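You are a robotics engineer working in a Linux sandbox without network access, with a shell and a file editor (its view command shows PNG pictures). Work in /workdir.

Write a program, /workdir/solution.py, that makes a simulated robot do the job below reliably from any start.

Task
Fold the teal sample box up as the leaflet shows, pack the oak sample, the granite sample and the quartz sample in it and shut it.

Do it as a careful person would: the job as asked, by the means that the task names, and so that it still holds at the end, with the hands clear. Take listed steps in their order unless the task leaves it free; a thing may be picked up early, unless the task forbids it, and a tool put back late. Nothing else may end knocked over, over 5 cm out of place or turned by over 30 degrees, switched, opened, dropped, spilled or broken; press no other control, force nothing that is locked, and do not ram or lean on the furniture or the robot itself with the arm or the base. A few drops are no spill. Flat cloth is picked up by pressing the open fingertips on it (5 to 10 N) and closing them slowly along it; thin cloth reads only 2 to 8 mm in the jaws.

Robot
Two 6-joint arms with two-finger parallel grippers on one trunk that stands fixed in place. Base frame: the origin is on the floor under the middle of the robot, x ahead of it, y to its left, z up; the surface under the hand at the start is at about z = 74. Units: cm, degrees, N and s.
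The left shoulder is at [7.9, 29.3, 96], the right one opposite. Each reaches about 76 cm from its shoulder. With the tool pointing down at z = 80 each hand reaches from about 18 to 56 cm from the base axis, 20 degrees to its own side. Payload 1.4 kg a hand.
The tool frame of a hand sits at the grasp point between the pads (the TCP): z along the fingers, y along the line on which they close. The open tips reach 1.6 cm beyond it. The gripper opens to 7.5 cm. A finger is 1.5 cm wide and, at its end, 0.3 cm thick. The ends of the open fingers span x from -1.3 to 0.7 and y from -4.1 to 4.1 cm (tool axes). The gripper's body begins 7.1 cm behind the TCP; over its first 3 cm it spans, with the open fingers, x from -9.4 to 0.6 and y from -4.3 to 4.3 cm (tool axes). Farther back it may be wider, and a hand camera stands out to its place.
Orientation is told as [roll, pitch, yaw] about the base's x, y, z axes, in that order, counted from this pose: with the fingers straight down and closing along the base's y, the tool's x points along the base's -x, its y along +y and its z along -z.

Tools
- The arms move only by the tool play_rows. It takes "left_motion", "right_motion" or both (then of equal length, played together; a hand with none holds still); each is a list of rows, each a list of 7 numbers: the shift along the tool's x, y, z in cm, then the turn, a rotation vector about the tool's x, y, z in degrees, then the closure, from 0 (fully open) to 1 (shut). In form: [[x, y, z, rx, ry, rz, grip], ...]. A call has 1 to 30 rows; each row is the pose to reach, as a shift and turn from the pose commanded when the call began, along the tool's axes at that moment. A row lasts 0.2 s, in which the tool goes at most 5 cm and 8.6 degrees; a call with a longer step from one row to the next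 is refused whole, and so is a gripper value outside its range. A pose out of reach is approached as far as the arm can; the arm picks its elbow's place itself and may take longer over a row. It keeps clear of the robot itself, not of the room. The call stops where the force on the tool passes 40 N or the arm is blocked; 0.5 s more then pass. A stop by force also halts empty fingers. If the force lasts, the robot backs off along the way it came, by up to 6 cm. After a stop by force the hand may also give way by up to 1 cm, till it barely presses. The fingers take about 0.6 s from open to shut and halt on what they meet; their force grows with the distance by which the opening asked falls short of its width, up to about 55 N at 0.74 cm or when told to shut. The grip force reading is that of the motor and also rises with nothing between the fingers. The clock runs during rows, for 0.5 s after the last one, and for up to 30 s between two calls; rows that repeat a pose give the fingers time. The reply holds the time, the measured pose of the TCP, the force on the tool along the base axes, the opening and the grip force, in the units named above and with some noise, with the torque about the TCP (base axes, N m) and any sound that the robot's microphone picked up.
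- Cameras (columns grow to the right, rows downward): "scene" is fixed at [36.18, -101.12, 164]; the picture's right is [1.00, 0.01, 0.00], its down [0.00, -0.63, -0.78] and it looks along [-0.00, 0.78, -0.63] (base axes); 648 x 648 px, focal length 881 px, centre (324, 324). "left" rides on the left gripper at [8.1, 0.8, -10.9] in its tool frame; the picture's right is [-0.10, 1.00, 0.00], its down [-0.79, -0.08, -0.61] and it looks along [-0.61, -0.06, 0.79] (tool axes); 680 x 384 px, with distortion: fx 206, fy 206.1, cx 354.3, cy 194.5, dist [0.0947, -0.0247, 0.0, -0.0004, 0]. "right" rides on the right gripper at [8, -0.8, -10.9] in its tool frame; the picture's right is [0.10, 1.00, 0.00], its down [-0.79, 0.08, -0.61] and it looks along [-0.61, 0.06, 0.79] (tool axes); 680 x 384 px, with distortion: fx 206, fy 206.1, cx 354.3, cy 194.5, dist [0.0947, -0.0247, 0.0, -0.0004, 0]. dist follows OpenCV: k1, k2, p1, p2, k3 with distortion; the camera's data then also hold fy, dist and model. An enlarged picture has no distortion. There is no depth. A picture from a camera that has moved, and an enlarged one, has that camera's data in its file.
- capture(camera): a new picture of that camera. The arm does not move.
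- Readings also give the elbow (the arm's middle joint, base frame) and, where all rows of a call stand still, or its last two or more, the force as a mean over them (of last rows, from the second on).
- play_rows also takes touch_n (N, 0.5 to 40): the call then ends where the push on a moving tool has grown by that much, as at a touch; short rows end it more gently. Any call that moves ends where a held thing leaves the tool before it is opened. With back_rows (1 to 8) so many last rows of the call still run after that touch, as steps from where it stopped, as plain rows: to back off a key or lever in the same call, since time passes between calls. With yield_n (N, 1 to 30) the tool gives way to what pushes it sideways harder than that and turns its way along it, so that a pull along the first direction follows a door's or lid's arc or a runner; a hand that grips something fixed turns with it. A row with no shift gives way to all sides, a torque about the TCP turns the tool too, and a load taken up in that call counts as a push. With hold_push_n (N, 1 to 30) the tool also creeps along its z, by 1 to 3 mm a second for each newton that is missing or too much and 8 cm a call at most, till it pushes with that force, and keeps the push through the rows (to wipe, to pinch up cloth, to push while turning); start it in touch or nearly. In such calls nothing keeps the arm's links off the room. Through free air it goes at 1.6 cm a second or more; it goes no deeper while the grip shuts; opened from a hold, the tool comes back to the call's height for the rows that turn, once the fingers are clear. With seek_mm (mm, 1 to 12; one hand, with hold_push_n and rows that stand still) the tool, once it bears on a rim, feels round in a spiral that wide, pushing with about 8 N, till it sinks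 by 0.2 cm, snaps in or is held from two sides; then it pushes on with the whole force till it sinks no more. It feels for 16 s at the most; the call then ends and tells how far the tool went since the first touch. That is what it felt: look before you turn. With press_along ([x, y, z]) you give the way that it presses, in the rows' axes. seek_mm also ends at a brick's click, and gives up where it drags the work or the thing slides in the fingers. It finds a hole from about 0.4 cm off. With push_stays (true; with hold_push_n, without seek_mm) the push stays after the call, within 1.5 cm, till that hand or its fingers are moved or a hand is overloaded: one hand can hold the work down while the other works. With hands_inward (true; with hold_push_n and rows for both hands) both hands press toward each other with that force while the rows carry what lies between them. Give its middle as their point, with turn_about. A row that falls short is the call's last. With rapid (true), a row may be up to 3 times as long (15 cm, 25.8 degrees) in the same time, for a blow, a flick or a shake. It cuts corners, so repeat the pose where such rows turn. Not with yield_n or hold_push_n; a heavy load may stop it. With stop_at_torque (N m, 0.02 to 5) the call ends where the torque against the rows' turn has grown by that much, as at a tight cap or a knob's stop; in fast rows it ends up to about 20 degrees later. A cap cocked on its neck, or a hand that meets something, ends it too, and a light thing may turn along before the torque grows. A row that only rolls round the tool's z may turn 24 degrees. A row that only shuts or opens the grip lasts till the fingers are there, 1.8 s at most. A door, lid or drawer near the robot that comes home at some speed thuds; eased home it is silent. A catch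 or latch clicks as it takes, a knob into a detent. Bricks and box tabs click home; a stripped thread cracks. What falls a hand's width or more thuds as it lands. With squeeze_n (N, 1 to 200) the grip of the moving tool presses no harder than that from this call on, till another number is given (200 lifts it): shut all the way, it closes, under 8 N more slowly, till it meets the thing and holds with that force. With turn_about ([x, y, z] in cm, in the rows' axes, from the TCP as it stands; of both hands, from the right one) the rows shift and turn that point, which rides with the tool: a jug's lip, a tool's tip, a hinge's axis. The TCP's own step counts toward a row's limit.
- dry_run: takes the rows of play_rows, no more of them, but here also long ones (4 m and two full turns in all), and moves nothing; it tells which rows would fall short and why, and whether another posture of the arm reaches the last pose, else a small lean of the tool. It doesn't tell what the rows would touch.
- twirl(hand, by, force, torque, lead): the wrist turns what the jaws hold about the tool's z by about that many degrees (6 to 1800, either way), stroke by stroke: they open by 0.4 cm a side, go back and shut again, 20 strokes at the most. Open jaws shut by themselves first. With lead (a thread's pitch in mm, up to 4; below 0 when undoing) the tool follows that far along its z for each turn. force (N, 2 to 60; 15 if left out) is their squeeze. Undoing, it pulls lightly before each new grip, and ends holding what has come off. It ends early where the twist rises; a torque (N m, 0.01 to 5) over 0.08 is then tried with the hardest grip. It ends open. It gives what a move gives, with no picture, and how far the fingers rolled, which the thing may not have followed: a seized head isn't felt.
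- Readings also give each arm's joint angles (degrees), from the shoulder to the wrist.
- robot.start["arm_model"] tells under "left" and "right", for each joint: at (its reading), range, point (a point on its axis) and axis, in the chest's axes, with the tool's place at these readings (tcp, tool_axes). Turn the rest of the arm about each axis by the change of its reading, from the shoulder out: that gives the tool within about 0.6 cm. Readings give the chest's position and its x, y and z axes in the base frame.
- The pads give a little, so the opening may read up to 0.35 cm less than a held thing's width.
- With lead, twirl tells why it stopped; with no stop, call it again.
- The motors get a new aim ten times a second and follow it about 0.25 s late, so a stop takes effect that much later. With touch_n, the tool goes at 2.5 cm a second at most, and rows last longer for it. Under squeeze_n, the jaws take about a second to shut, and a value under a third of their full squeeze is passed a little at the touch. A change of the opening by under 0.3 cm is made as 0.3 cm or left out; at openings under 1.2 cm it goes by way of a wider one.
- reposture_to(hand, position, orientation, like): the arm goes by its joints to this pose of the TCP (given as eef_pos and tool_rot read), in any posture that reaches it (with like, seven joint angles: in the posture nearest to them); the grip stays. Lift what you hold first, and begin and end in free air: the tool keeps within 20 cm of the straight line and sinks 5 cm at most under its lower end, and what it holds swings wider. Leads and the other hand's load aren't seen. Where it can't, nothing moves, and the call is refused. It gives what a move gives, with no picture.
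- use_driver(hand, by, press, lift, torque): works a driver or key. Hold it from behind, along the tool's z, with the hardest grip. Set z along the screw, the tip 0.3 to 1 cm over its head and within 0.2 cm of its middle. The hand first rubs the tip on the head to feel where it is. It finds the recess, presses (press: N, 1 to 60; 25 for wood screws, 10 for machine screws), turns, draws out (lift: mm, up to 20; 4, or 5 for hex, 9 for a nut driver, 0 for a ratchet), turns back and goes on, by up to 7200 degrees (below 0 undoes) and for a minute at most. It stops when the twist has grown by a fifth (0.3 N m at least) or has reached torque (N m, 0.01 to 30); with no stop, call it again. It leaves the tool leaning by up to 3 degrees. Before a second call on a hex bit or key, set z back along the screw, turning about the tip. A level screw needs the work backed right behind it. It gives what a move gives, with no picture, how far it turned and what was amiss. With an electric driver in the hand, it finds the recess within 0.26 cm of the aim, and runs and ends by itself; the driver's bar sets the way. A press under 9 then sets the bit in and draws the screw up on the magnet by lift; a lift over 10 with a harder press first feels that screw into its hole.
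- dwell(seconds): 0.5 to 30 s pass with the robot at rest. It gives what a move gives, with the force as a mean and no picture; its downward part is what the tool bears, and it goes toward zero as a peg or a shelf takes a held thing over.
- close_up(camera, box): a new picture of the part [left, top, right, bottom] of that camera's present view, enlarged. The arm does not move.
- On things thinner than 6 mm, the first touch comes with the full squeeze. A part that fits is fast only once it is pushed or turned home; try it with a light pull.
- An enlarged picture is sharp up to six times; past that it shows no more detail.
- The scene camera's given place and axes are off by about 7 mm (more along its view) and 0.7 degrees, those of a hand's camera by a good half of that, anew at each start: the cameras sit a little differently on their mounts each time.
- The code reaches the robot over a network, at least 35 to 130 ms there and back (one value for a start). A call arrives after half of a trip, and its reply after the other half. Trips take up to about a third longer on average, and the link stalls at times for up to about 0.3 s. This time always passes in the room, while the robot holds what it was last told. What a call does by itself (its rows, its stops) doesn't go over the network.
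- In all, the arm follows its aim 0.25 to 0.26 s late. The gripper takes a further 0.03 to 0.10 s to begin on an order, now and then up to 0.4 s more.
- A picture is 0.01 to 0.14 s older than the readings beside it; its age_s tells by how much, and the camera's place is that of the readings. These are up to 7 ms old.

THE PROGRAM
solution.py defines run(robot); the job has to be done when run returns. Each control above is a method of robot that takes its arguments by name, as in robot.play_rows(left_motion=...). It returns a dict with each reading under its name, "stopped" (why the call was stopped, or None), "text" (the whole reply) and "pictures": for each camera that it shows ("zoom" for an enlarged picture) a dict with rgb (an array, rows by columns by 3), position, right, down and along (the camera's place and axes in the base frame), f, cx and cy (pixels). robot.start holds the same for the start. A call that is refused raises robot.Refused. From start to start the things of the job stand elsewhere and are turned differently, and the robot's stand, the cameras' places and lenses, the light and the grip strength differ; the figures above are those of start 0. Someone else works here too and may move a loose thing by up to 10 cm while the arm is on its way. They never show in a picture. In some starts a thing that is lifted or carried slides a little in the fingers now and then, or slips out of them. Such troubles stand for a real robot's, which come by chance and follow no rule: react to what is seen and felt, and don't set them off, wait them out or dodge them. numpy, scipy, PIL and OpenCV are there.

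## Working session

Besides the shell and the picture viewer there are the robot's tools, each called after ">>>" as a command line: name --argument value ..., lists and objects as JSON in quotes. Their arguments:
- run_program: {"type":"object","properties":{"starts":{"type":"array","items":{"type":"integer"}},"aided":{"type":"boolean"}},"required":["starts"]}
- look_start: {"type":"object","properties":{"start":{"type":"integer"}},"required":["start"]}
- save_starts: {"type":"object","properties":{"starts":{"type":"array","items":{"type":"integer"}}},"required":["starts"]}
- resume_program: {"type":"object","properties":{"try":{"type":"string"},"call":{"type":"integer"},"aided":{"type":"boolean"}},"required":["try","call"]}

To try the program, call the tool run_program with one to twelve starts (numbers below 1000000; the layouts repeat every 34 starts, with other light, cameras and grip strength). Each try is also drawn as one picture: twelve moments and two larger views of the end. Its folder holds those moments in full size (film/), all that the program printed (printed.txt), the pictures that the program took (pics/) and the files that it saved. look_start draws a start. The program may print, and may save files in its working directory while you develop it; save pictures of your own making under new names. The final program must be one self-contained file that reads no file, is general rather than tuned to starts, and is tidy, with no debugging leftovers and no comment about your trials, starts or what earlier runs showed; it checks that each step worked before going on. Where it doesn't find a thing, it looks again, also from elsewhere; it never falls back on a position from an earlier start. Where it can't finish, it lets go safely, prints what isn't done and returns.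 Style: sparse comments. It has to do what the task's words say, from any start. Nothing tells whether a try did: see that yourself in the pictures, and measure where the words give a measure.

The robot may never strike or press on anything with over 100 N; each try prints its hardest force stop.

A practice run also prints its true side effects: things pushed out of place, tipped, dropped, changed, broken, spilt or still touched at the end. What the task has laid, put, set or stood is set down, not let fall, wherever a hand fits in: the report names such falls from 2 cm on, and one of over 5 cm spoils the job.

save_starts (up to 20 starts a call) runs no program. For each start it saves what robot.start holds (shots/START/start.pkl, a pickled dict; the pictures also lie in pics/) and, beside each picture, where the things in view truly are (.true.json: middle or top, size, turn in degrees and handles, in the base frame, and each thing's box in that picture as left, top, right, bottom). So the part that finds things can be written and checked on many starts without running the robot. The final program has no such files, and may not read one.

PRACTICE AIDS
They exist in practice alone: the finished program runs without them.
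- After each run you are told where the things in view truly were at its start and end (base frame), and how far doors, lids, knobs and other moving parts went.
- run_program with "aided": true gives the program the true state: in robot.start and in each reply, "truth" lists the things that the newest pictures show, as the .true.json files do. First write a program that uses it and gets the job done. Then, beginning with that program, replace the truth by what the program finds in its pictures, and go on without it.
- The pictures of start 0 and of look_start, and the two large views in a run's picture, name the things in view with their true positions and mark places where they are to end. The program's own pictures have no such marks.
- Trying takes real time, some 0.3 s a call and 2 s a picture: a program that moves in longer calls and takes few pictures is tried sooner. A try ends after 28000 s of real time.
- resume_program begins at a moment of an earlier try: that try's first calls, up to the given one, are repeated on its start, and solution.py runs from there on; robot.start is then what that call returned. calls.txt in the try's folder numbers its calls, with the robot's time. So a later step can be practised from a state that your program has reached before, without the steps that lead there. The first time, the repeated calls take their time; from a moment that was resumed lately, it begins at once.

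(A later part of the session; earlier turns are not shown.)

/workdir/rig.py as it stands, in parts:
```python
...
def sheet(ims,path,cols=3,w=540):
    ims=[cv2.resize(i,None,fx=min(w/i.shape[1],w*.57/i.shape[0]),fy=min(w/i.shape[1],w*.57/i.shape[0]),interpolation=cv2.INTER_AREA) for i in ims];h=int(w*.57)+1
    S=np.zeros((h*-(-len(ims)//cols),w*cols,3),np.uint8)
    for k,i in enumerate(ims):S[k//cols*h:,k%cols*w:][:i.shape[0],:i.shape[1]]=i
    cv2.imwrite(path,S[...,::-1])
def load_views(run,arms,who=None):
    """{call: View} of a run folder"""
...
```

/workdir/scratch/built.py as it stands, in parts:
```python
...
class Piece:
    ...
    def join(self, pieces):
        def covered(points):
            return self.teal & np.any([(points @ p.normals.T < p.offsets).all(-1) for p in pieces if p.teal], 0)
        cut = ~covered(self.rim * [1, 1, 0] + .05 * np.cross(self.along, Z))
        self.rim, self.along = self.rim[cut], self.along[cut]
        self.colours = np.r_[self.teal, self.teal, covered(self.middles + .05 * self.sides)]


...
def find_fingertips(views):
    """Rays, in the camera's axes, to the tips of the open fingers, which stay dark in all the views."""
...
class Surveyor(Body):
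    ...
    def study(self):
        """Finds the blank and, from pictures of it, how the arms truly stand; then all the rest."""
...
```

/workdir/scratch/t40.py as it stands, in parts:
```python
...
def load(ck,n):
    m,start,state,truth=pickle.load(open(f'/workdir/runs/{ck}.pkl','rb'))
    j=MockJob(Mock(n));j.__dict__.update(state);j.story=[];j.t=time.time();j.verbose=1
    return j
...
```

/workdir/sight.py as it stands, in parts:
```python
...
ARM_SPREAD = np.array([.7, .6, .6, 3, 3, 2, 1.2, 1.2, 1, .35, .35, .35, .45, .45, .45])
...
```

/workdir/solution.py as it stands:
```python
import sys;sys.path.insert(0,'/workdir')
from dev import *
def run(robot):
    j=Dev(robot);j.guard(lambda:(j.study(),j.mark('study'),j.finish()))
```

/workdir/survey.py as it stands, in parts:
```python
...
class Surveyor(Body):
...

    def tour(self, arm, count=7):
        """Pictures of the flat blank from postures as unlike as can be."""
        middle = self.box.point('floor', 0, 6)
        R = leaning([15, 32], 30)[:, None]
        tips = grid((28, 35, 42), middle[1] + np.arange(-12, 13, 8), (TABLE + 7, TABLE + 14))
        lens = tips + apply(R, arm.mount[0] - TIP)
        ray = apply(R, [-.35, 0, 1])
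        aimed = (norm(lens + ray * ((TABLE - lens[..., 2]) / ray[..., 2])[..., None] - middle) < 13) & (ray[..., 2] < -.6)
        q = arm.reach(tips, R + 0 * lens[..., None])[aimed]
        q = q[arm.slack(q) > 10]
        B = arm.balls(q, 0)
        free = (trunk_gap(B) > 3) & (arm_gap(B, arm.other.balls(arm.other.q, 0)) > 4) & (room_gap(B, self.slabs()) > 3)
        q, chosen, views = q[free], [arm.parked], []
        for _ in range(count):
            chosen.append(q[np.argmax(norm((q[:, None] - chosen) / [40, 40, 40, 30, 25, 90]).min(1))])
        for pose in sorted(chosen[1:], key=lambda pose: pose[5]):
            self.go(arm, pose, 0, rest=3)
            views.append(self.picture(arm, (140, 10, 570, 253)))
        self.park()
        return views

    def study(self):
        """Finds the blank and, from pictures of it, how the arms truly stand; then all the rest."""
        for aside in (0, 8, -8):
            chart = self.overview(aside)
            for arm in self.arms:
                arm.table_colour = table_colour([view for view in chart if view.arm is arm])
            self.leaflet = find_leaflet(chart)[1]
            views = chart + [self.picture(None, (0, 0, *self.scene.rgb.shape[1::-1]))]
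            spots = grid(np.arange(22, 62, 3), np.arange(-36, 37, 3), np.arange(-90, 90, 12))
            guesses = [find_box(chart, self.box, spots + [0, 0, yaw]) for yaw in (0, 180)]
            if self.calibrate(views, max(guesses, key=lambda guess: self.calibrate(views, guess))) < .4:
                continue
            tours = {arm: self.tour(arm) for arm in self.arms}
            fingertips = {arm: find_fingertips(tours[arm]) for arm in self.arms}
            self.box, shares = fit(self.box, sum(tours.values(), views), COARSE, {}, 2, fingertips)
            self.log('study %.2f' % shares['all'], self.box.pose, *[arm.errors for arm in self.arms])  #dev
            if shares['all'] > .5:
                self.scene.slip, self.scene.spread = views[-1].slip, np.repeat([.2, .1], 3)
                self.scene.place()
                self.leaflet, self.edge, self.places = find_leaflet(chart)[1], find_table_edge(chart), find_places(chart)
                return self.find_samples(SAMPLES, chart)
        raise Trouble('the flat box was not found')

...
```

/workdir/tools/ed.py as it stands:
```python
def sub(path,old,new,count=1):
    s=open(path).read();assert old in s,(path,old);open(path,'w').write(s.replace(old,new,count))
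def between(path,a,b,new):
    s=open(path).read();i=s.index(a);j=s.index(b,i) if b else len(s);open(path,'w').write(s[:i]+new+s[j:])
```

```bash
cd /workdir; awk '$1<=60' runs/090_start133/log.txt | cut -c1-420; awk '$1>=130 && $1<=260' runs/090_start133/log.txt | sed -E 's/ +/ /g' | grep -v " > " | cut -c1-220
```

```text
54 study 0.60 [36.2  2.6 -9.6] [ 0.2  0.1  0.2 -0.4 -1.   1.4 -0.8 -0.5  0.5 -0.9  0.6  1.   1.3  0.4 -3.4] [-0.2  1.   0.3  0.1 -0.7 -2.9  0.4  0.5  0.3 -0.2  0.6 -0.2 -0.6 -0.  -0.4]
54 samples {'oak': ((1.4236786092523623), ([37.6, 42.6, 32.4])), 'granite': ((1.5395253718973485), ([ 27.7, -35.4, 115.7])), 'quartz': ((1.5793821748955903), ([ 52.9, -27.9,  56.8]))} leaflet [54.8 16.2 -3.9] edge 15.8
54 CHECKPOINT study
54 raising the sides [('crease', 'left side'), ('crease', 'right side')] [1.1 1.4]
54 > crease right side
57 confirm 0.72 [-0.  -0.1  0. ]
135 seen 0.77 [ 35.2 3.1 -12.1] rs 95(0.8) rfe -42(0.7) rbe -42(0.7) TRUE [ 35.1 2.8 -12. ] rs 93 rfe -42 rbe -42
135 raising the sides [('crease', 'left side')] [1.2]
138 confirm 0.72 [-1. -0. -0.]
138 trouble: the box is not where it was
148 seen 0.74 [ 35.2 3.1 -12.1] rs 95(0.9) rfe -41(0.5) rbe -42(0.7) TRUE [ 35.1 2.8 -12. ] rs 93 rfe -42 rbe -42
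148 raising the sides [('crease', 'left side')] [1.2]
151 confirm 0.72 [-1. -0.1 0.1]
156 landed l tip [25.1 10.8 74.7] rpy [-2. 6. 78.] F [ 0.4 7.5 22.3] w 7.44 [-0. 0. 0.5]
157 !! ["left hand out of reach, approached as far as the arm can: row 6 (row 6: the arm would meet the robot's body; short by 0.4 cm and 1.0 degrees)"] None [3.5, 3.3, 29.3] [0.5, 0.2, 0.1]
157 trouble: a move was cut short
169 seen 0.75 [ 35.2 3.1 -12. ] rs 95(0.9) rfe -42(0.7) rbe -42(0.8) TRUE [ 35.1 2.8 -12. ] rs 93 rfe -42 rbe -42
169 raising the sides [('crease', 'left side')] [1.2]
172 confirm 0.67 [-0.9 -0.1 -0. ]
172 trouble: the box is not where it was
182 seen 0.73 [ 35.2 3.1 -12. ] rs 95(0.8) rfe -41(0.5) rbe -41(0.7) TRUE [ 35.1 2.8 -12. ] rs 93 rfe -42 rbe -42
182 raising the sides [('crease', 'left side')] [1.]
185 confirm 0.72 [-0.9 -0.1 -0.1]
190 landed l tip [24.3 7.3 74.8] rpy [-2. 23. 77.] F [ 0.4 4.4 12.7] w 7.44 [-0.1 -0.6 0.4]
191 !! ["left hand out of reach, approached as far as the arm can: row 8 (row 8: the arm would meet the robot's body; short by 0.8 cm and 2.0 degrees)"] None [1.3, 1.4, 21.1] [0.2, -0.3, 0.4]
191 trouble: a move was cut short
203 seen 0.75 [ 35.1 2.5 -11.6] rs 95(0.9) rfe -42(0.6) rbe -42(0.8) TRUE [ 35. 2.2 -11. ] rs 93 rfe -42 rbe -42
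203 raising the sides [('crease', 'left side')] [1.2]
206 confirm 0.69 [-0.9 -0.1 0. ]
206 trouble: the box is not where it was
216 seen 0.76 [ 35.1 2.5 -11.6] rs 95(0.9) rfe -42(0.6) rbe -41(0.6) TRUE [ 35. 2.2 -11. ] rs 93 rfe -42 rbe -42
216 raising the sides [('crease', 'left side')] [0.9]
219 confirm 0.73 [-0.9 -0.1 -0. ]
223 landed l tip [24.2 6.6 74.9] rpy [-2. 28. 78.] F [0.1 4.2 9.8] w 7.47 [-0.1 -0.6 0.4]
227 bear l tip [24.3 7. 74.6] rpy [-1. 26. 78.] F [-6.7 2. 27.6] w 7.44 [ 0. -0.1 0.1] [-0. -0.2 -0. ] cop -1.0
228 clamp l tip [24.9 6.8 74.6] rpy [-2. 26. 79.] F [-4.7 -0.5 24.3] w 0.00 6.1
228 trouble: a finger slid
237 seen 0.75 [ 35.3 1.9 -11.3] rs 95(0.8) rfe -42(0.6) rbe -41(0.7) TRUE [ 35.1 1.5 -11. ] rs 93 rfe -42 rbe -42
237 raising the sides [('crease', 'left side')] [1.]
240 confirm 0.72 [-0.8 -0.1 -0.1]
240 trouble: the box is not where it was
250 seen 0.74 [ 35.3 1.9 -11.3] rs 95(0.9) rfe -42(0.6) rbe -40(0.6) TRUE [ 35.1 1.5 -11. ] rs 93 rfe -42 rbe -42
250 raising the sides [('crease', 'left side')] [1.]
253 confirm 0.58 [-0.8 0.1 -0. ]
260 landed l tip [24.4 5.9 74.9] rpy [-2. 28. 78.] F [-0.4 5.2 12.1] w 7.47 [-0.1 -0.6 0.4]
```

```bash
cd /workdir; cat sight.py
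```

```text
from box import *

# ---- Seeing the box

APEX = np.array([[.45, -3.98, 1.6], [.45, 3.98, 1.6]])
ARM_SPREAD = np.array([.7, .6, .6, 3, 3, 2, 1.2, 1.2, 1, .35, .35, .35, .45, .45, .45])


class View:
    """A picture without distortion and the true pose of its camera."""

    def __init__(self, picture, arm=None):
        self.rgb, self.f, self.centre = picture['rgb'], picture['f'], np.array([picture['cx'], picture['cy']]) - .5
        self.arm, self.given, self.slip, self.width = arm, camera_pose(picture), np.zeros(6), arm and arm.width
        self.spread = np.repeat([.08, .2] if arm else [1, .8], 3)
        if arm:
            R = self.given[1] @ arm.mount[1].T
            self.reading = arm.nominal.inverse(self.given[0] - R @ arm.mount[0], R)
        self.place()
        self.smooth = cv2.GaussianBlur(self.rgb.astype(np.float32), (0, 0), .7)
        self.light = self.smooth.sum(-1)
        tint = self.smooth @ np.float32([-2, 1, 1]) / (self.light + 12)
        usual = np.median(self.light[tint > .3]) if (tint > .3).mean() > .01 else np.median(self.light) / 2
        self.teal = np.clip(tint / .4, -.3, 1)
        scale = self.f / (18 if arm else self.at[2] - TABLE + 30)
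        dark = cv2.morphologyEx(((self.light < .6 * usual) & (tint < .18)).astype(np.uint8), cv2.MORPH_OPEN, disc(.6 * scale))
        self.hidden = cv2.dilate(dark, disc(.3 * scale + 3)).astype(np.float32)

    def place(self):
        """Sets the camera's pose; returns how it moves with the arm's errors."""
        (self.at, self.R), moves = self.given, None
        if self.arm:
            p, R, points, axes = self.arm.chain(self.reading + self.arm.offset)
            at, turned = self.arm.lens()
            self.at, self.R, none = p + R @ at, R @ turned, np.zeros((3, 3))
            moves = np.block([[np.radians(np.cross(axes, self.at - points)).T, np.eye(3), R, none], [axes.T, none, none, R]])
        self.at, self.R = self.at + self.slip[:3], turn(self.slip[3:]) @ self.R
        return moves

    def pixels(self, points):
        d = (points - self.at) @ self.R
        depth = np.maximum(d[..., 2], 1e-3)
        return self.centre + self.f * d[..., :2] / depth[..., None], depth

    def rays(self, pixels):
        return np.concatenate([(pixels - self.centre) / self.f, np.ones(pixels.shape[:-1] + (1,))], -1) @ self.R.T


def disc(size):
    return cv2.getStructuringElement(cv2.MORPH_ELLIPSE, (int(size) | 1,) * 2)


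def sample(layer, pixels, outside=0):
    return cv2.remap(layer, pixels.astype(np.float32), None, cv2.INTER_LINEAR, borderValue=outside)


def cast(box, origin, rays):
    """Depth and tealness of the box along rays."""
    shape, rays = rays.shape[:-1], rays.reshape(-1, 3).astype(np.float32)
    depth, teal = np.full(len(rays), 1e3), np.zeros(len(rays))
    for p in BLANK:
        R, t = box.frame(p.name)
        normals = (p.normals @ R.T).astype(np.float32)
        speed = normals @ rays.T + 1e-12
        when = (p.offsets - normals @ (origin - t)).astype(np.float32)[:, None] / speed
        enter = np.where(speed < 0, when, 0)
        first = enter.max(0)
        hit = np.flatnonzero((first > 0) & (first < np.where(speed > 0, when, 1e3).min(0)) & (first < depth))
        depth[hit], teal[hit] = first[hit], p.colours[enter[:, hit].argmax(0)]
    return depth.reshape(shape), teal.reshape(shape)


def edges(box, view, span, pieces=BLANK):
    """The cut edges in view: points, their panels, normals, how far off the picture shows them, and how surely."""
    frames = [(p, *box.frame(p.name)) for p in pieces]
    points = np.concatenate([t + p.rim @ R.T for p, R, t in frames])
    along = np.concatenate([p.along @ R.T for p, R, t in frames])
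    names = np.concatenate([[p.name] * len(p.rim) for p in pieces])
    pixels, depth = view.pixels(points)
    seen = (depth > 3) & (sample(view.hidden, pixels[None], 1)[0] == 0)
    seen &= cast(box, view.at, view.rays(pixels))[0] > depth - .15
    points, along, names, depth = points[seen], along[seen], names[seen], depth[seen]
    if not len(points):
        return points, names, points, depth, depth, depth
    across = np.cross(along, points - view.at)
    across /= norm(across)[:, None]
    step = np.maximum(span / 8, .5 * depth / view.f)
    pixels = view.pixels(points[:, None] + across[:, None] * (np.arange(-14, 15) * step[:, None])[..., None])[0]
    windows = lambda a: np.lib.stride_tricks.sliding_window_view(a, 13, 1)
    model = gaussian_filter1d(cast(box, view.at, view.rays(pixels[:, 5:-5]))[1], 1.2)[:, 3:-3]
    real = windows(gaussian_filter1d(sample(view.teal, pixels), .8))
    hidden, marked = windows(sample(view.hidden, pixels, 1)).max(-1) > .5, np.ptp(model, axis=1) > .35
    model, real = model - model.mean(-1, keepdims=True), real - real.mean(-1, keepdims=True)
    match = dot(real, model[:, None]) / np.sqrt((dot(real, real) + .03) * (dot(model, model) + .01)[:, None])
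    rows, best = np.arange(len(points)), np.argmax(match - hidden - .1 * np.linspace(-1, 1, 17) ** 2, 1).clip(1, 15)
    a, b, c = (match[rows, best + i] for i in (-1, 0, 1))
    offset = (best - 8 + np.clip((c - a) / np.maximum(2 * (2 * b - a - c), 1e-3), -1, 1)) * step
    due = marked * ~hidden[:, 8] / (1 + (depth / view.f / .12) ** 2)
    return points, names, across, offset, due * np.clip((b - .55) * 4, 0, 1) * ~hidden[rows, best], due


def fit(box, views, spans, loose, shift=2., fingertips=None):
    """Fits the box to the views, and with fingertips the arms' errors too. Returns it and each panel's share of edges found."""
    arms = list(fingertips or ())
    spread = np.r_[shift, shift, 3 * shift, [loose.get(name, 1e-3) for name in HINGES], np.tile(ARM_SPREAD, len(arms)),
                   np.concatenate([view.spread for view in views])]
    first = 3 + len(HINGES)
    slips = first + 15 * len(arms)
    start = np.r_[box.pose, list(box.angle.values()), np.zeros(len(spread) - first)]
    x = np.concatenate([start[:first], *(arm.errors for arm in arms), *(view.slip for view in views)])
    for span in spans:
        J, offsets, weights, dues, owners = [], [], [], [], []
        for i, view in enumerate(views):
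            moves = view.place()
            points, names, across, offset, weight, due = edges(box, view, span)
            about = lambda at: np.radians(np.cross(points - at, across))
            rows = np.zeros((len(points), len(x)))
            rows[:, :3] = np.c_[across[:, :2], about(box.frame('floor')[1])[:, 2]]
            for k, name in enumerate(HINGES):
                middle, axis = box.crease(name)[:2]
                rows[:, 3 + k] = about(middle) @ axis * np.isin(names, [n for n in HINGES if name in lineage(n)])
            camera = rows[:, slips + 6 * i:slips + 6 * i + 6] = -np.c_[across, about(view.at)]
            if view.arm in arms:
                rows[:, first + 15 * arms.index(view.arm):][:, :15] = camera @ moves
            for collection, part in zip((J, offsets, weights, dues, owners), (rows, offset, weight, due, names)):
                collection.append(part)
        J, offsets, weights, dues, owners = map(np.concatenate, (J, offsets, weights, dues, owners))
        H, g = np.diag(spread ** -2.), (start - x) / spread ** 2
        for k, arm in enumerate(arms):
            at, axes = arm.lens()
            for apex, ray in zip(APEX, fingertips[arm]):
                across = np.cross(np.eye(3), axes @ ray) / .03
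                rows = np.zeros((3, len(x)))
                rows[:, first + 15 * k + 9:][:, :6] = np.c_[across, np.radians(np.cross(apex - at, across))]
                H, g = H + rows.T @ rows, g + rows.T @ across @ (apex - at)
        step = 0 * x
        for width in (1, .5, .25, .2, .2):
            w = weights / (1 + ((offsets - J @ step) / (width * span)) ** 2) / (span / 2) ** 2
            step = np.linalg.solve(H + J.T @ (J * w[:, None]), g + J.T @ (w * offsets))
        x = x + step
        box = Box(x[:3], zip(HINGES, x[3:first]))
        for k, arm in enumerate(arms):
            arm.errors = x[first + 15 * k:][:15]
        for i, view in enumerate(views):
            view.slip = x[slips + 6 * i:][:6]
            view.place()
    found = weights * (np.abs(offsets - J @ step) < .15)
    shares = {name: (found[owners == name].sum() + .5) / (dues[owners == name].sum() + 1) for name in PANELS}
    return box, {**shares, 'all': found.sum() / (dues.sum() + 10), 'score': 1.5 * found.sum() - dues.sum() / 2}


def scan(box, views, states, span=.7):
    """The box with that set of fold angles, of those given, whose edges show best in the views."""
    moving = [p for p in BLANK if set(lineage(p.name)) & set(states[0])]

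    def shown(trial):
        found = [edges(trial, view, span, moving)[3:] for view in views]
        return sum(weight @ np.exp(-(2.5 * offset / span) ** 2) - .25 * due.sum() for offset, weight, due in found)
    return max([box] + [box.folded(state) for state in states], key=shown)


def find_fingertips(views):
    """Rays, in the camera's axes, to the tips of the open fingers, which stay dark in all the views."""
    view = views[0]
    light = np.median([v.light / np.median(v.light) for v in views], 0)
    at, axes = view.arm.mount
    rays = []
    for d in (APEX - at) @ axes:
        size = int(1.5 * view.f / d[2])
        x, y = np.maximum(view.centre + view.f * d[:2] / d[2] - size, 0).astype(int)
        part = light[y:y + 2 * size, x:x + 2 * size]
        dark = part < (np.median(part[:size // 3]) + np.percentile(part[-4:], 10)) / 2
        labels = cv2.connectedComponents(dark.astype(np.uint8))[1]
        rows, columns = np.nonzero(labels == np.bincount(labels[-1][dark[-1]]).argmax())
        top = rows < rows.min() + .08 * view.f / d[2]
        ray = np.r_[([x + columns[top].mean(), y + rows.min() - .5] - view.centre) / view.f, 1]
        rays.append(ray / norm(ray))
    return rays
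```

```bash
cd /workdir; grep -h " study " runs/0[5-9]*/log.txt | sed -E 's/ +/ /g' | cut -c1-250 | tail -32; cat > scratch/ft.py <<'E'
import sys;sys.path.insert(0,'/workdir')
from dev import *
run=sys.argv[1]
n,_,st,tr=pickle.load(open(f'runs/{run}/study.pkl','rb'))
V=load_views(f'runs/{run}',st['arms'])
ims=[]
for a in st['arms']:
    ns=[s[0] for s in V.shots if s[0]<=n and s[1]==a.name][6:13]
    vs=[V[k] for k in ns]
    rays=find_fingertips(vs);v=vs[0];at,axes=a.mount
    light=np.median([v.light/np.median(v.light) for v in vs],0)
    im=cv2.cvtColor(np.clip(light*140,0,255).astype(np.uint8),cv2.COLOR_GRAY2RGB)
    for r,d in zip(rays,(APEX-at)@axes):
        p=v.centre+v.f*r[:2]/r[2];q=v.centre+v.f*d[:2]/d[2];print(a.name,p,q,(p-q)/v.f*d[2])
        cv2.circle(im,tuple(p.astype(int)),4,(255,0,0),1);cv2.circle(im,tuple(q.astype(int)),4,(0,255,0),1)
    ims+=[im]+[x.rgb for x in vs]
sheet(ims,'scratch/a.png',4,400)
E
python scratch/ft.py 090_start133
```

```text
47 study 0.68 [ 39.1 -11.7 24.5] [ 0.2 0.2 -0. -3.4 0.6 -0.8 -1.3 0.3 0.1 -0. 0.4 0.9 0. -0.6 0.1] [-0.2 0.2 0.2 2.5 -0.2 0.3 1.3 0.1 -0.1 0.2 0.3 -0.1 -0.1 -0.1 0.4]
48 study 0.68 [ 43.9 -6.2 176.2] [ 0.3 1. -0.1 -3. 0.6 1.8 -1. 0.6 0.5 -0.6 0.2 0.2 -0.1 -0.1 -0.4] [-0.4 0.2 0.8 -0.4 -1.3 -0.4 0.4 0.4 0.2 -0.1 -0.2 0.4 -0.3 -0.1 -0.2]
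51 study 0.69 [ 39.1 -11.7 24.5] [ 0.1 0.1 -0.1 -3.3 0.5 -1.1 -1.3 0.3 0. -0. 0.4 0.8 0.1 -0.7 0.4] [-0.1 0.3 0.2 2.4 -0.2 0.3 1.2 0.1 -0.1 0.2 0.2 -0. -0.2 -0.1 0.4]
52 study 0.67 [ 44. -6.2 176.2] [ 0.3 1. -0.1 -3. 0.7 1.8 -1. 0.6 0.5 -0.6 0.2 0.2 -0.1 -0. -0.4] [-0.4 0.2 0.9 -0.6 -1.3 -0.4 0.4 0.4 0.3 -0.1 -0.2 0.4 -0.4 -0.1 -0.2]
51 study 0.65 [ 39.1 -11.7 24.5] [ 0.2 -0. 0.1 -3.4 0.6 -0.7 -1.2 0.3 0. -0. 0.4 0.9 0. -0.7 0.1] [-0.1 0.2 0.1 2.6 -0.2 0.5 1.2 0.1 -0.2 0.2 0.2 -0. -0.2 -0.1 0.2]
51 study 0.70 [44.5 -7.4 24.8] [ 0.6 0.2 0.6 0.1 0.8 -0.5 1.2 0.5 -0.1 0.1 0.2 0.5 -0.3 -0.2 0.2] [-0.2 0.3 0. -6.5 -0.6 0.9 -1.6 0.1 0.3 -1.1 0.2 1. 0. 0.2 -0.3]
51 study 0.71 [ 45.4 7.7 150. ] [ 0.1 0.1 0.7 -0.6 0.1 1.2 -0.8 0.4 0.2 -0.2 -0.5 0.3 -0.1 -0.3 -0.1] [-0.3 0.3 0.9 1.8 1.1 -1. 0.1 1. 0. -0.2 0.1 0.2 -0.1 -0.1 -0.1]
52 study 0.77 [42.3 0.2 -9.7] [ 1. 0.1 0.4 3.4 3.3 -0.7 1.2 0.3 -0.3 -0.1 0.2 -0.6 -0.1 0.1 -0.1] [-0.5 0.5 0.5 -3.4 -0.2 -3.8 -1.7 0.3 0.5 0.3 -0.3 0.4 0.4 -0.1 -0.2]
51 study 0.64 [38.4 3.2 4.1] [ 0.7 0. 0.7 -2.3 2. 0.3 -0.1 0.5 0.1 -0.1 0.4 -0.8 0.3 0.3 0.4] [-0.1 0.4 0.1 -2.6 -0.9 -0.2 -0.4 0. 0.4 -0.2 0.5 -0.7 -0.1 0.1 -0.3]
51 study 0.71 [ 50.1 5. 176.4] [-0.2 0.3 0.2 -0.9 -1.8 0.7 -0.2 0. 0.2 -0.6 0.4 -0.1 -0. 0. 0.5] [-0.1 -0.1 0.6 -2.5 0.7 0. -0.6 0.4 0.2 0.3 -0.2 -0.2 -0.6 -0.1 -0.2]
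52 study 0.72 [ 30.6 -0.2 166.8] [-0.2 0.3 0.2 -3.5 -1.4 -2. -0.5 0.1 0.3 -0.2 0.4 0.7 0. 0.4 0.1] [ 0.1 0. 0.4 -0.7 -0.2 2.1 0.8 -0.2 -0.1 -0.3 0.3 0.1 -0.2 0.2 -0.1]
51 study 0.70 [45.8 5. -8.5] [ 0.2 0.1 0.4 -1. 0.5 -2.3 -0.7 0.6 0.1 0.3 -0.2 -0.2 0.2 -0.2 -0.1] [-0.2 0.6 -0.1 1.7 -0. -2.7 0.2 0.5 0. -0.2 -0.1 0.5 -0.2 -0.1 0.1]
53 study 0.70 [38.2 3.2 4.3] [ 0.8 0.1 0.7 -2.4 2. 0.3 -0.4 0.4 0.2 0. -0. -0.1 0.6 0.2 0.2] [ 0.1 0.6 -0. -2.6 -0.9 -0.2 -0.5 -0.1 0.5 -0.2 0.6 0.2 0.2 -0.1 -0. ]
53 study 0.74 [ 49.2 -3.9 133.1] [ 0.5 0.5 0.2 2.2 0.8 -0.9 0.6 0.4 0.1 0.5 0. -0.8 0. -0. -0.3] [-0.6 0. 0.5 -1.7 -1.1 1.2 -1. 0.1 0.1 0.2 0.1 0.1 -0.3 -0.2 -0.3]
55 study 0.72 [ 30.5 -0. 166.7] [-0.2 0.5 0. -3.5 -1.4 -1.8 -0.8 0.2 0.4 0.5 -0.1 -0.3 -0.2 0.1 0.1] [ 0.1 -0. 0.6 -1. -0.1 2.1 0.5 0. 0.1 0.4 0.3 -0.2 0.1 0. -0.6]
54 study 0.74 [46.3 4.7 -8.4] [ 0.3 0.1 0.4 -0.9 0.6 -2.4 -0.2 0.3 0. 0.7 -0.1 -0.4 0.4 0.4 -0.2] [-0.1 0.8 -0.2 1.8 -0.1 -2.8 0.8 0.2 0. 0.2 -0.1 -0.8 -0.3 -0. -0.1]
55 study 0.72 [ 30.4 0.2 166.7] [-0.2 0.4 0.2 -3.5 -1.3 -1.9 -0.8 0.5 0.3 0.2 0.5 -0.4 0.3 0.7 0.4] [ 0. 0.1 0.4 -0.9 -0.2 2.3 0.5 0.2 0.1 -0.4 -0.4 -0.1 -0.5 -0. -0. ]
53 study 0.72 [46. 4.2 -8.7] [ 0.1 0. 0.5 -1. 0.6 -2.1 -0.5 0. 0. 0.2 -0.3 -0.5 0.2 0.3 0.2] [-0.3 0.5 -0.1 1.8 0. -3.2 0.3 -0.1 -0.1 0. -0.1 -0.2 -0.1 -0.5 -0.3]
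54 study 0.75 [50.2 7.7 14.4] [ 0.4 0.2 0.3 3.5 -1.1 -1.4 1.3 -0.3 -0.2 -0.2 0.2 0.1 0.2 0.4 0.1] [ 0.1 0.6 0.4 -3.8 0.7 -5.7 -1.3 0.5 0.5 -0. 0. -0.2 -0.5 0.1 -0. ]
54 study 0.60 [36.2 2.6 -9.6] [ 0.2 0.1 0.2 -0.4 -1. 1.4 -0.8 -0.5 0.5 -0.9 0.6 1. 1.3 0.4 -3.4] [-0.2 1. 0.3 0.1 -0.7 -2.9 0.4 0.5 0.3 -0.2 0.6 -0.2 -0.6 -0. -0.4]
left [212.2 243.5] [245.1 255.4] [-1.4 -0.5]
left [421.5 244.5] [430.4 239.5] [-0.4  0.2]
right [225.5 233.5] [245.2 242. ] [-0.8 -0.4]
right [413.8 250.5] [431.5 257.8] [-0.8 -0.3]
```

View /workdir/scratch/a.png

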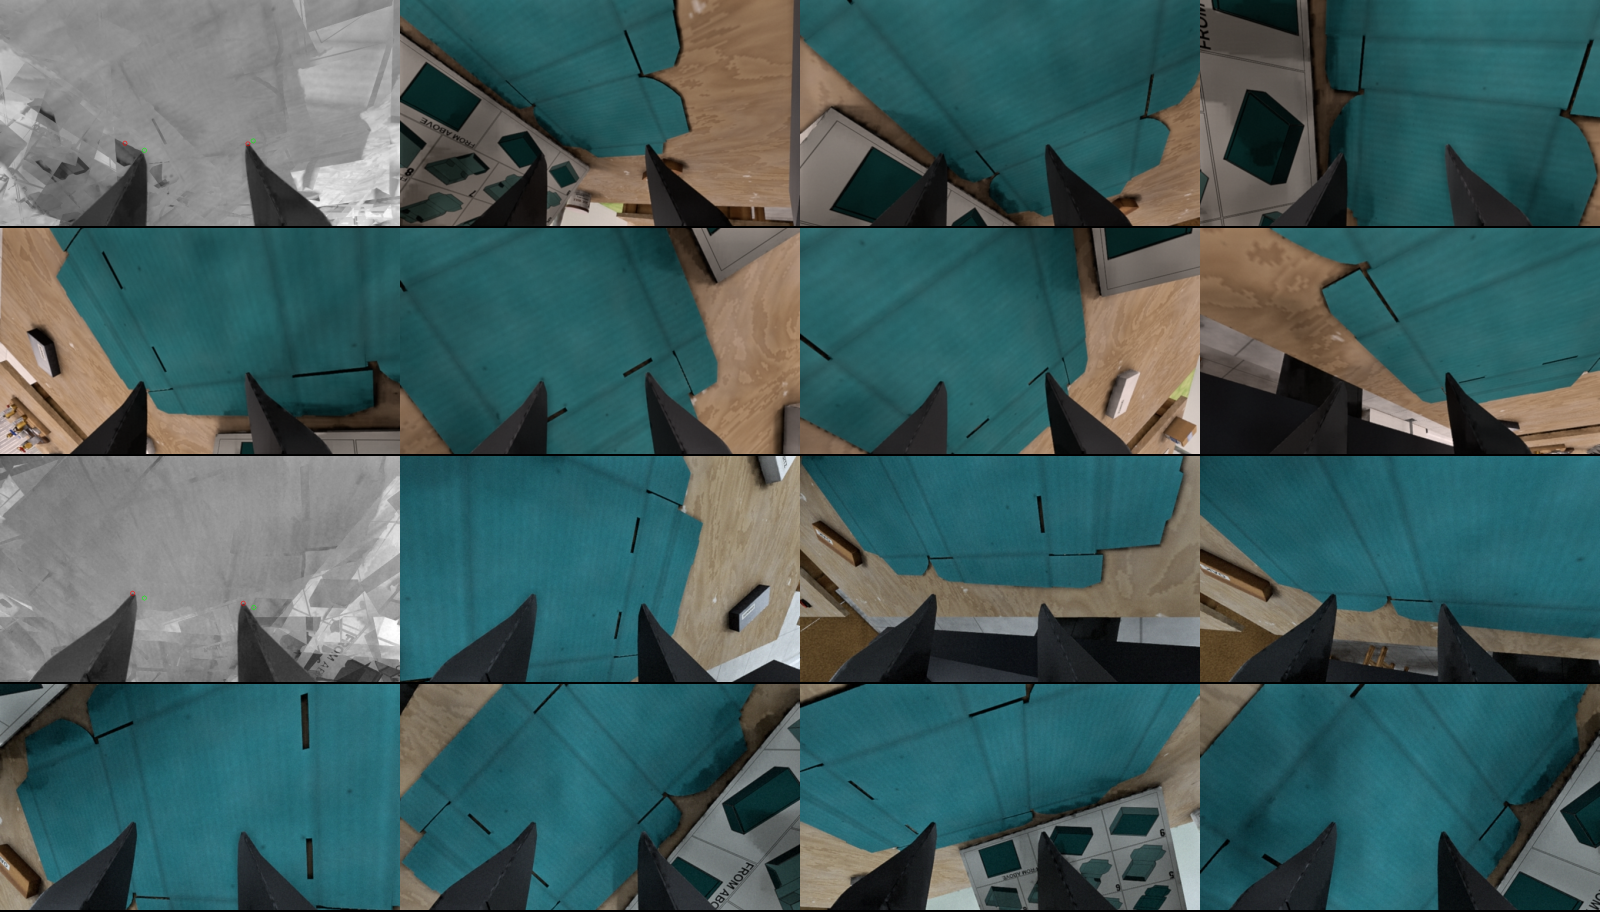

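```bash
cd /workdir; cat > scratch/ft2.py <<'E'
import sys;sys.path.insert(0,'/workdir')
from dev import *
import glob
def tips(views,mode):
    view=views[0]
    if mode==0:light=np.median([v.light/np.median(v.light) for v in views],0)
    elif mode==1:light=np.percentile([v.light/np.median(v.light) for v in views],80,axis=0)
    elif mode==2:light=np.percentile([np.minimum(v.light/np.median(v.light),1) for v in views],75,axis=0)
    elif mode==3:light=np.percentile([np.minimum(np.ptp(v.smooth,axis=-1)/np.median(np.ptp(v.smooth,axis=-1)),1)+np.minimum(v.light/np.median(v.light),1) for v in views],75,axis=0)
    at,axes=view.arm.mount;out=[];parts=[]
    for d in (APEX-at)@axes:
        size=int(1.5*view.f/d[2])
        x,y=np.maximum(view.centre+view.f*d[:2]/d[2]-size,0).astype(int)
        part=light[y:y+2*size,x:x+2*size]
        dark=part<(np.median(part[:size//3])+np.percentile(part[-4:],10))/2
        labels=cv2.connectedComponents(dark.astype(np.uint8))[1]
        rows,columns=np.nonzero(labels==np.bincount(labels[-1][dark[-1]]).argmax())
        top=rows<rows.min()+.08*view.f/d[2]
        p=np.array([x+columns[top].mean(),y+rows.min()-.5]);out.append((p-view.centre-view.f*d[:2]/d[2])/view.f*d[2])
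        im=cv2.resize(cv2.cvtColor(np.clip(part/np.median(part[:size//3])*180,0,255).astype(np.uint8),cv2.COLOR_GRAY2RGB),(100,100));cv2.circle(im,tuple(((p-[x,y])/2/size*100).astype(int)),3,(255,0,0),1);parts.append(im)
    return np.array(out),np.hstack(parts)
rowsI=[]
for f in sorted(glob.glob('runs/0[6-9]*/study.pkl')):
    run=os.path.dirname(f)
    try:
        n,_,st,tr=pickle.load(open(f,'rb'));V=load_views(run,st['arms'])
    except Exception as e:print(run,e);continue
    for a in st['arms']:
        ns=[s[0] for s in V.shots if s[0]<=n and s[1]==a.name][6:13]
        if len(ns)<7:continue
        vs=[V[k] for k in ns];r=[tips(vs,m) for m in (0,2,3)]
        print(run[5:],a.name[0],*[np.array2string(np.r_[(x[0]-r[0][0]).ravel() if i else [],x[0][1,0]-x[0][0,0]],precision=2) for i,(x,_) in enumerate([(y[0],0) for y in r]) for x in [(x,)]] ) if 0 else print(run[5:],a.name[0],' | '.join(' '.join('%5.2f'%z for z in np.r_[(x-r[0][0]).ravel() if i else [],x[1,0]-x[0,0]]) for i,(x,_) in enumerate(r)))
        rowsI.append(np.hstack([r[0][1],r[2][1]]))
k=4;rowsI+= [rowsI[0]*0]*(-len(rowsI)%k)
cv2.imwrite('scratch/a.png',np.vstack([np.hstack(rowsI[i:i+k]) for i in range(0,len(rowsI),k)])[...,::-1])
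E
python scratch/ft2.py
```

```text
runs/063_start13 [Errno 2] No such file or directory: 'runs/063_start13/shots.pkl'
runs/063_start25 [Errno 2] No such file or directory: 'runs/063_start25/shots.pkl'
064_start13 l  0.40 |  0.00  0.00 -0.02  0.04  0.38 |  0.00  0.00 -0.01  0.04  0.39
064_start13 r -0.07 | -0.01 -0.04 -0.01  0.00 -0.07 | -0.01  0.00 -0.01  0.00 -0.06
064_start25 l  0.39 |  0.01  0.00 -0.02  0.00  0.35 |  0.02  0.00 -0.01  0.00  0.35
064_start25 r  0.21 | -0.02 -0.04 -0.02 -0.04  0.21 | -0.01  0.00  0.00  0.00  0.22
084_start13 l  0.39 |  0.00  0.00 -0.01  0.00  0.38 |  0.00  0.00  0.00  0.00  0.39
084_start13 r -0.08 | -0.02  0.00  0.00  0.00 -0.06 |  0.00  0.04  0.00  0.00 -0.08
084_start21 l  0.21 |  0.00  0.00  0.01  0.00  0.23 | -0.02  0.00  0.01  0.00  0.25
084_start21 r  0.93 | -0.01  0.00 -0.02  0.00  0.92 |  0.00  0.00  0.00  0.00  0.93
084_start6 l  0.23 | -0.02  0.00 -0.03  0.04  0.22 |  0.00  0.00 -0.02  0.04  0.21
084_start6 r  0.13 |  0.00  0.00  0.00  0.00  0.13 |  0.00  0.00  0.01  0.00  0.13
084_start9 l -0.20 |  0.00  0.00  0.00  0.00 -0.21 |  0.00  0.00  0.00  0.00 -0.20
084_start9 r  0.10 |  0.01  0.00  0.00  0.00  0.09 |  0.02  0.00  0.02  0.00  0.10
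087_start36 l -0.29 |  0.00  0.00  0.00  0.00 -0.29 |  0.00  0.00  0.01  0.04 -0.28
087_start36 r -0.18 |  0.00  0.00 -0.01  0.00 -0.20 |  0.00  0.04  0.01  0.04 -0.17
087_start44 l  0.17 |  0.02  0.00 -0.02  0.00  0.12 |  0.00  0.00  0.00  0.00  0.17
087_start44 r -0.10 |  0.01  0.00  0.02  0.00 -0.09 | -0.01  0.00  0.00  0.00 -0.09
087_start51 l  0.48 |  0.10 -0.04 -0.01  0.00  0.37 |  0.10  0.00  0.01  0.00  0.40
087_start51 r  0.17 |  0.00  0.00  0.00  0.00  0.17 |  0.03  0.00  0.00  0.00  0.14
087_start52 l -0.18 |  0.01  0.00 -0.02  0.00 -0.21 |  0.00  0.00 -0.01  0.00 -0.19
087_start52 r  0.33 | -0.01  0.00  0.01  0.00  0.35 |  0.01  0.04  0.01  0.00  0.32
089_start70 l -0.05 |  0.00  0.00  0.00  0.00 -0.05 |  0.00  0.00  0.01  0.00 -0.04
089_start70 r  0.21 |  0.00  0.00  0.01  0.00  0.23 | -0.01  0.04  0.01  0.00  0.23
089_start71 l -0.48 | -0.00  0.04 -0.01  0.00 -0.49 | -0.00  0.04  0.02  0.00 -0.46
089_start71 r  0.00 |  0.00  0.00  0.02  0.00  0.02 |  0.00  0.00  0.02  0.00  0.02
089_start85 l -0.27 |  0.01  0.00  0.01  0.00 -0.27 |  0.01  0.00  0.00  0.00 -0.27
089_start85 r -0.22 | -0.01  0.00 -0.02  0.00 -0.22 | -0.01  0.00 -0.02  0.00 -0.23
089_start86 l -0.35 | -0.02  0.00  0.00  0.00 -0.33 |  0.01  0.04  0.02  0.00 -0.33
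089_start86 r -0.35 |  0.00  0.00  0.00  0.00 -0.35 |  0.02  0.04  0.02  0.00 -0.36
090_start119 l -0.23 | -0.03 -0.04  0.00  0.00 -0.19 | -0.01  0.00 -0.00  0.00 -0.22
090_start119 r  0.02 |  0.02  0.00 -0.03  0.00 -0.02 | -0.02  0.00 -0.01  0.00  0.03
090_start120 l -0.27 |  0.02  0.00 -0.01  0.00 -0.30 |  0.01  0.04  0.00  0.00 -0.27
090_start120 r -0.04 |  0.02  0.00  0.00  0.00 -0.06 |  0.01  0.04  0.02  0.00 -0.04
090_start132 l  0.09 | -0.01  0.00 -0.02  0.00  0.08 | -0.01  0.00  0.01  0.04  0.11
090_start132 r -0.10 | -0.02  0.00  0.02  0.00 -0.06 | -0.02  0.04  0.02  0.04 -0.06
090_start133 l  1.05 |  1.20  0.69  0.02  0.00 -0.13 |  1.19  0.69 -0.01  0.04 -0.15
090_start133 r  0.06 |  0.00  0.00 -0.00  0.00  0.05 | -0.01  0.04  0.01  0.00  0.08
```

View /workdir/scratch/a.png

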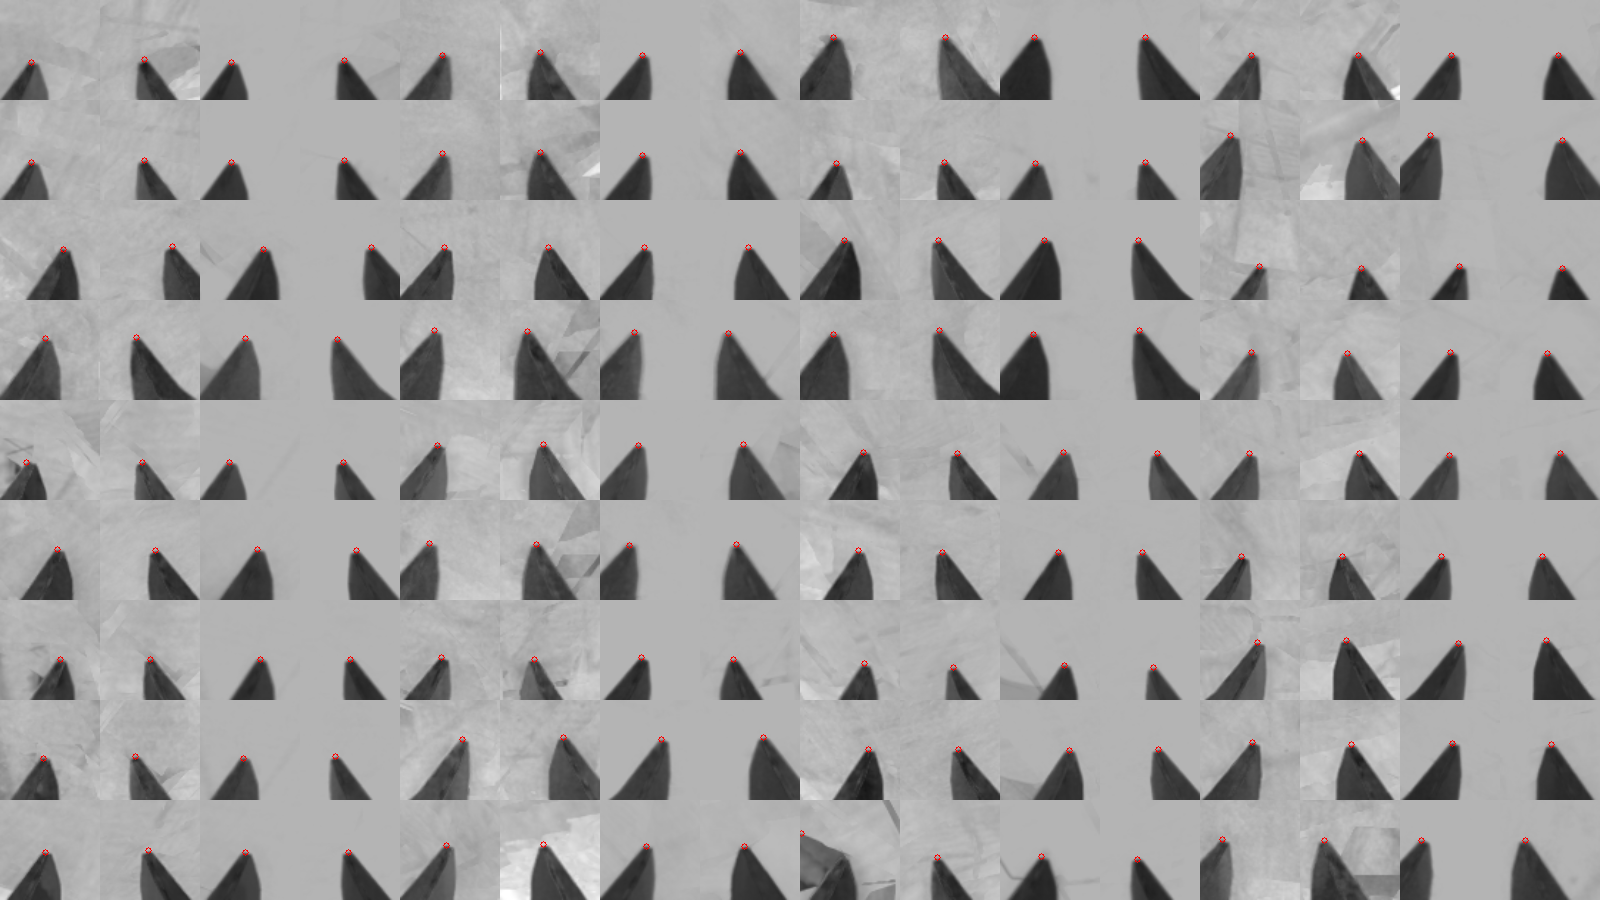

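```bash
cd /workdir; python - <<'E'
import sys;sys.path.insert(0,'tools')
from ed import *
sub('sight.py','''    """Rays, in the camera's axes, to the tips of the open fingers, which stay dark in all the views."""
    view = views[0]
    light = np.median([v.light / np.median(v.light) for v in views], 0)
''','''    """Rays, in the camera's axes, to the tips of the open fingers, which stay dark and grey in all the views."""
    view = views[0]
    light = np.percentile([sum(np.minimum(a / np.median(a), 1) for a in (v.light, np.ptp(v.smooth, axis=-1))) for v in views], 75, axis=0)
''')
sub('sight.py','size = int(1.5 * view.f / d[2])','size = int(1.8 * view.f / d[2])')
sub('survey.py','def tour(self, arm, count=7):','def tour(self, arm, count):')
sub('survey.py','for aside in (0, 8, -8):\n            chart','for aside, count in ((0, 7), (8, 9), (-8, 11)):\n            chart')
sub('survey.py','self.tour(arm) for','self.tour(arm, count) for')
sub('survey.py',"if shares['all'] > .5:","if shares['all'] > .5 and all(np.abs(arm.errors / ARM_SPREAD).max() < 5 for arm in self.arms):")
E
python scratch/ft.py 090_start133; python scratch/ft.py 084_start21; cat runs/016_start18/solution.py | head -50; python - <<'E'
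import pickle
D=pickle.load(open('/workdir/scratch/probes.pkl','rb'));print(len(D));print(D[3][3]);print(D[10][3])
E
grep -h -A12 "dry" runs/006_start2/printed.txt | head -30 | cut -c1-400
```

```text
left [239.5 259.5] [245.1 255.4] [-0.2  0.2]
left [421.5 245.5] [430.4 239.5] [-0.4  0.3]
right [225.3 234.5] [245.2 242. ] [-0.8 -0.3]
right [414.  250.5] [431.5 257.8] [-0.8 -0.3]
left [237.3 265.5] [247.1 256.3] [-0.4  0.4]
left [427.5 248.5] [431.7 240.6] [-0.2  0.3]
right [230.6 233.5] [244.6 244.2] [-0.6 -0.4]
right [438.4 252.5] [430.5 259.9] [ 0.3 -0.3]
import sys,os;sys.path.insert(0,'/workdir')
from dev import *
def run(robot):
    b=Bot(robot);b.quiet=True
    c,yaw=b.box();Rb=rot([0,0,1],yaw)
    def W(u,v,h,R,g=1,off=(0,0,1.6)): return (c+Rb@[u,v,h]-R@off,R,g)
    rng=np.random.default_rng(0);D=[]
    def probe(h,poses):
        p,R,g=b.cmd[h]
        r=b.r.dry_run(**{h+'_motion':[[float(x) for x in(*(R.T@(q-p)),*rv(R.T@Q),g)] for q,Q in poses]});b.n+=1
        o='left' if h=='right' else 'right'
        D.append((h,poses,g,r['text'],b.last[o+'_joint angles'],b.cmd[o][2],b.last[h+'_joint angles']))
    if type(robot).__name__=='Mock': probe=lambda *a:0
    b.go(left=[([36,15,85],rpy(0,0,0),1)],right=[([30,-55,100],rpy(0,0,0),1)])
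    for i in range(150):
        R=rot([1,0,0],rng.uniform(-40,25))@rot([0,1,0],rng.uniform(-35,20))@rpy(0,0,rng.uniform(-150,60))
        y=rng.uniform(-5,25);z=rng.uniform(75,85)
        probe('left',[(np.array([40,y,z]),R),(np.array([5,y,z]),R)])
    for k in range(8):
        R=rot([1,0,0],rng.uniform(0,35))@rot([0,1,0],rng.uniform(-25,0))@rpy(0,0,rng.uniform(-50,110))
        p=np.array([rng.uniform(32,44),-5,80])
        b.go(left=[([36,32,85],rpy(0,0,0),k%2)]);b.go(right=[(p,R,k//2%2)],rest=4)
        for i in range(40):
            R=rot([1,0,0],rng.uniform(-45,5))@rot([0,1,0],rng.uniform(-30,5))@rpy(0,0,rng.uniform(-120,50))
            q=p+[rng.uniform(-10,8),-5,rng.uniform(-3,4)]
            probe('left',[(q+[0,32,0],R),(q,R)])
    pickle.dump(D,open('probes.pkl','wb'))
    RR=Rb@rpy(25,-15,0);RL=Rb@rpy(-15,-10,0)
    b.go(right=[([36,-20,85],RR,1)]);b.quiet=False
    b.go(left=[W(0,5,6,RL),W(0,5,1,RL)]);b.go(left=[W(0,5,-1.2,RL)],v=1)
    p=b.cmd['left'][0]
    b.go(left=[(p+[-11,0,0],)],v=.7)
    b.go(left=[(p+[-8,0,0],),(p+[-8,0,8],)],v=1)
    b.zoom(c,25)
    c,yaw=b.box();Rb=rot([0,0,1],yaw);RR=Rb@rpy(25,-10,0)
    R=Rb@rot([0,1,0],-6)@rot([1,0,0],-15)@rpy(0,0,-90)
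    X=lambda u,h:W(u,5,h,R,1)
    b.go(left=[W(-10,12,10,Rb@rpy(0,0,-90)),X(-15.6,5)],right=[W(-2,-6,8,RR),W(-2,-6,1,RR)])
    b.go(right=[W(-2,-6,-3,RR)],left=[X(-15.6,-2.3)],v=1)
    b.go(left=[X(-13,-2.3)],v=.5)
    Z=lambda:b.zoom(c+Rb@[-9,0,3],14)
    Z()
    for u,h in[(-12.5,-.5),(-12,1),(-11.5,2)]:
        b.go(left=[X(u,h)],v=.4);Z()
    b.save('e1')
    for u in [-10.5,-9,-8,-7,-6,-5]:
        b.go(left=[X(u,2.3)],v=.5);Z()
        b.quiet=True
        b.go(left=[X(-14.5,1.8)],v=1);Z()
        b.quiet=False
470
left hand would fall short: row 2 (row 2: the arm would meet the robot's body; short by 12.3 cm and 0.0 degrees; no clear posture reaches the last pose from here)
left hand would fall short: row 2 (row 2: the arm would meet the robot's body; short by 24.7 cm and 0.0 degrees; no clear posture reaches the last pose from here)
```

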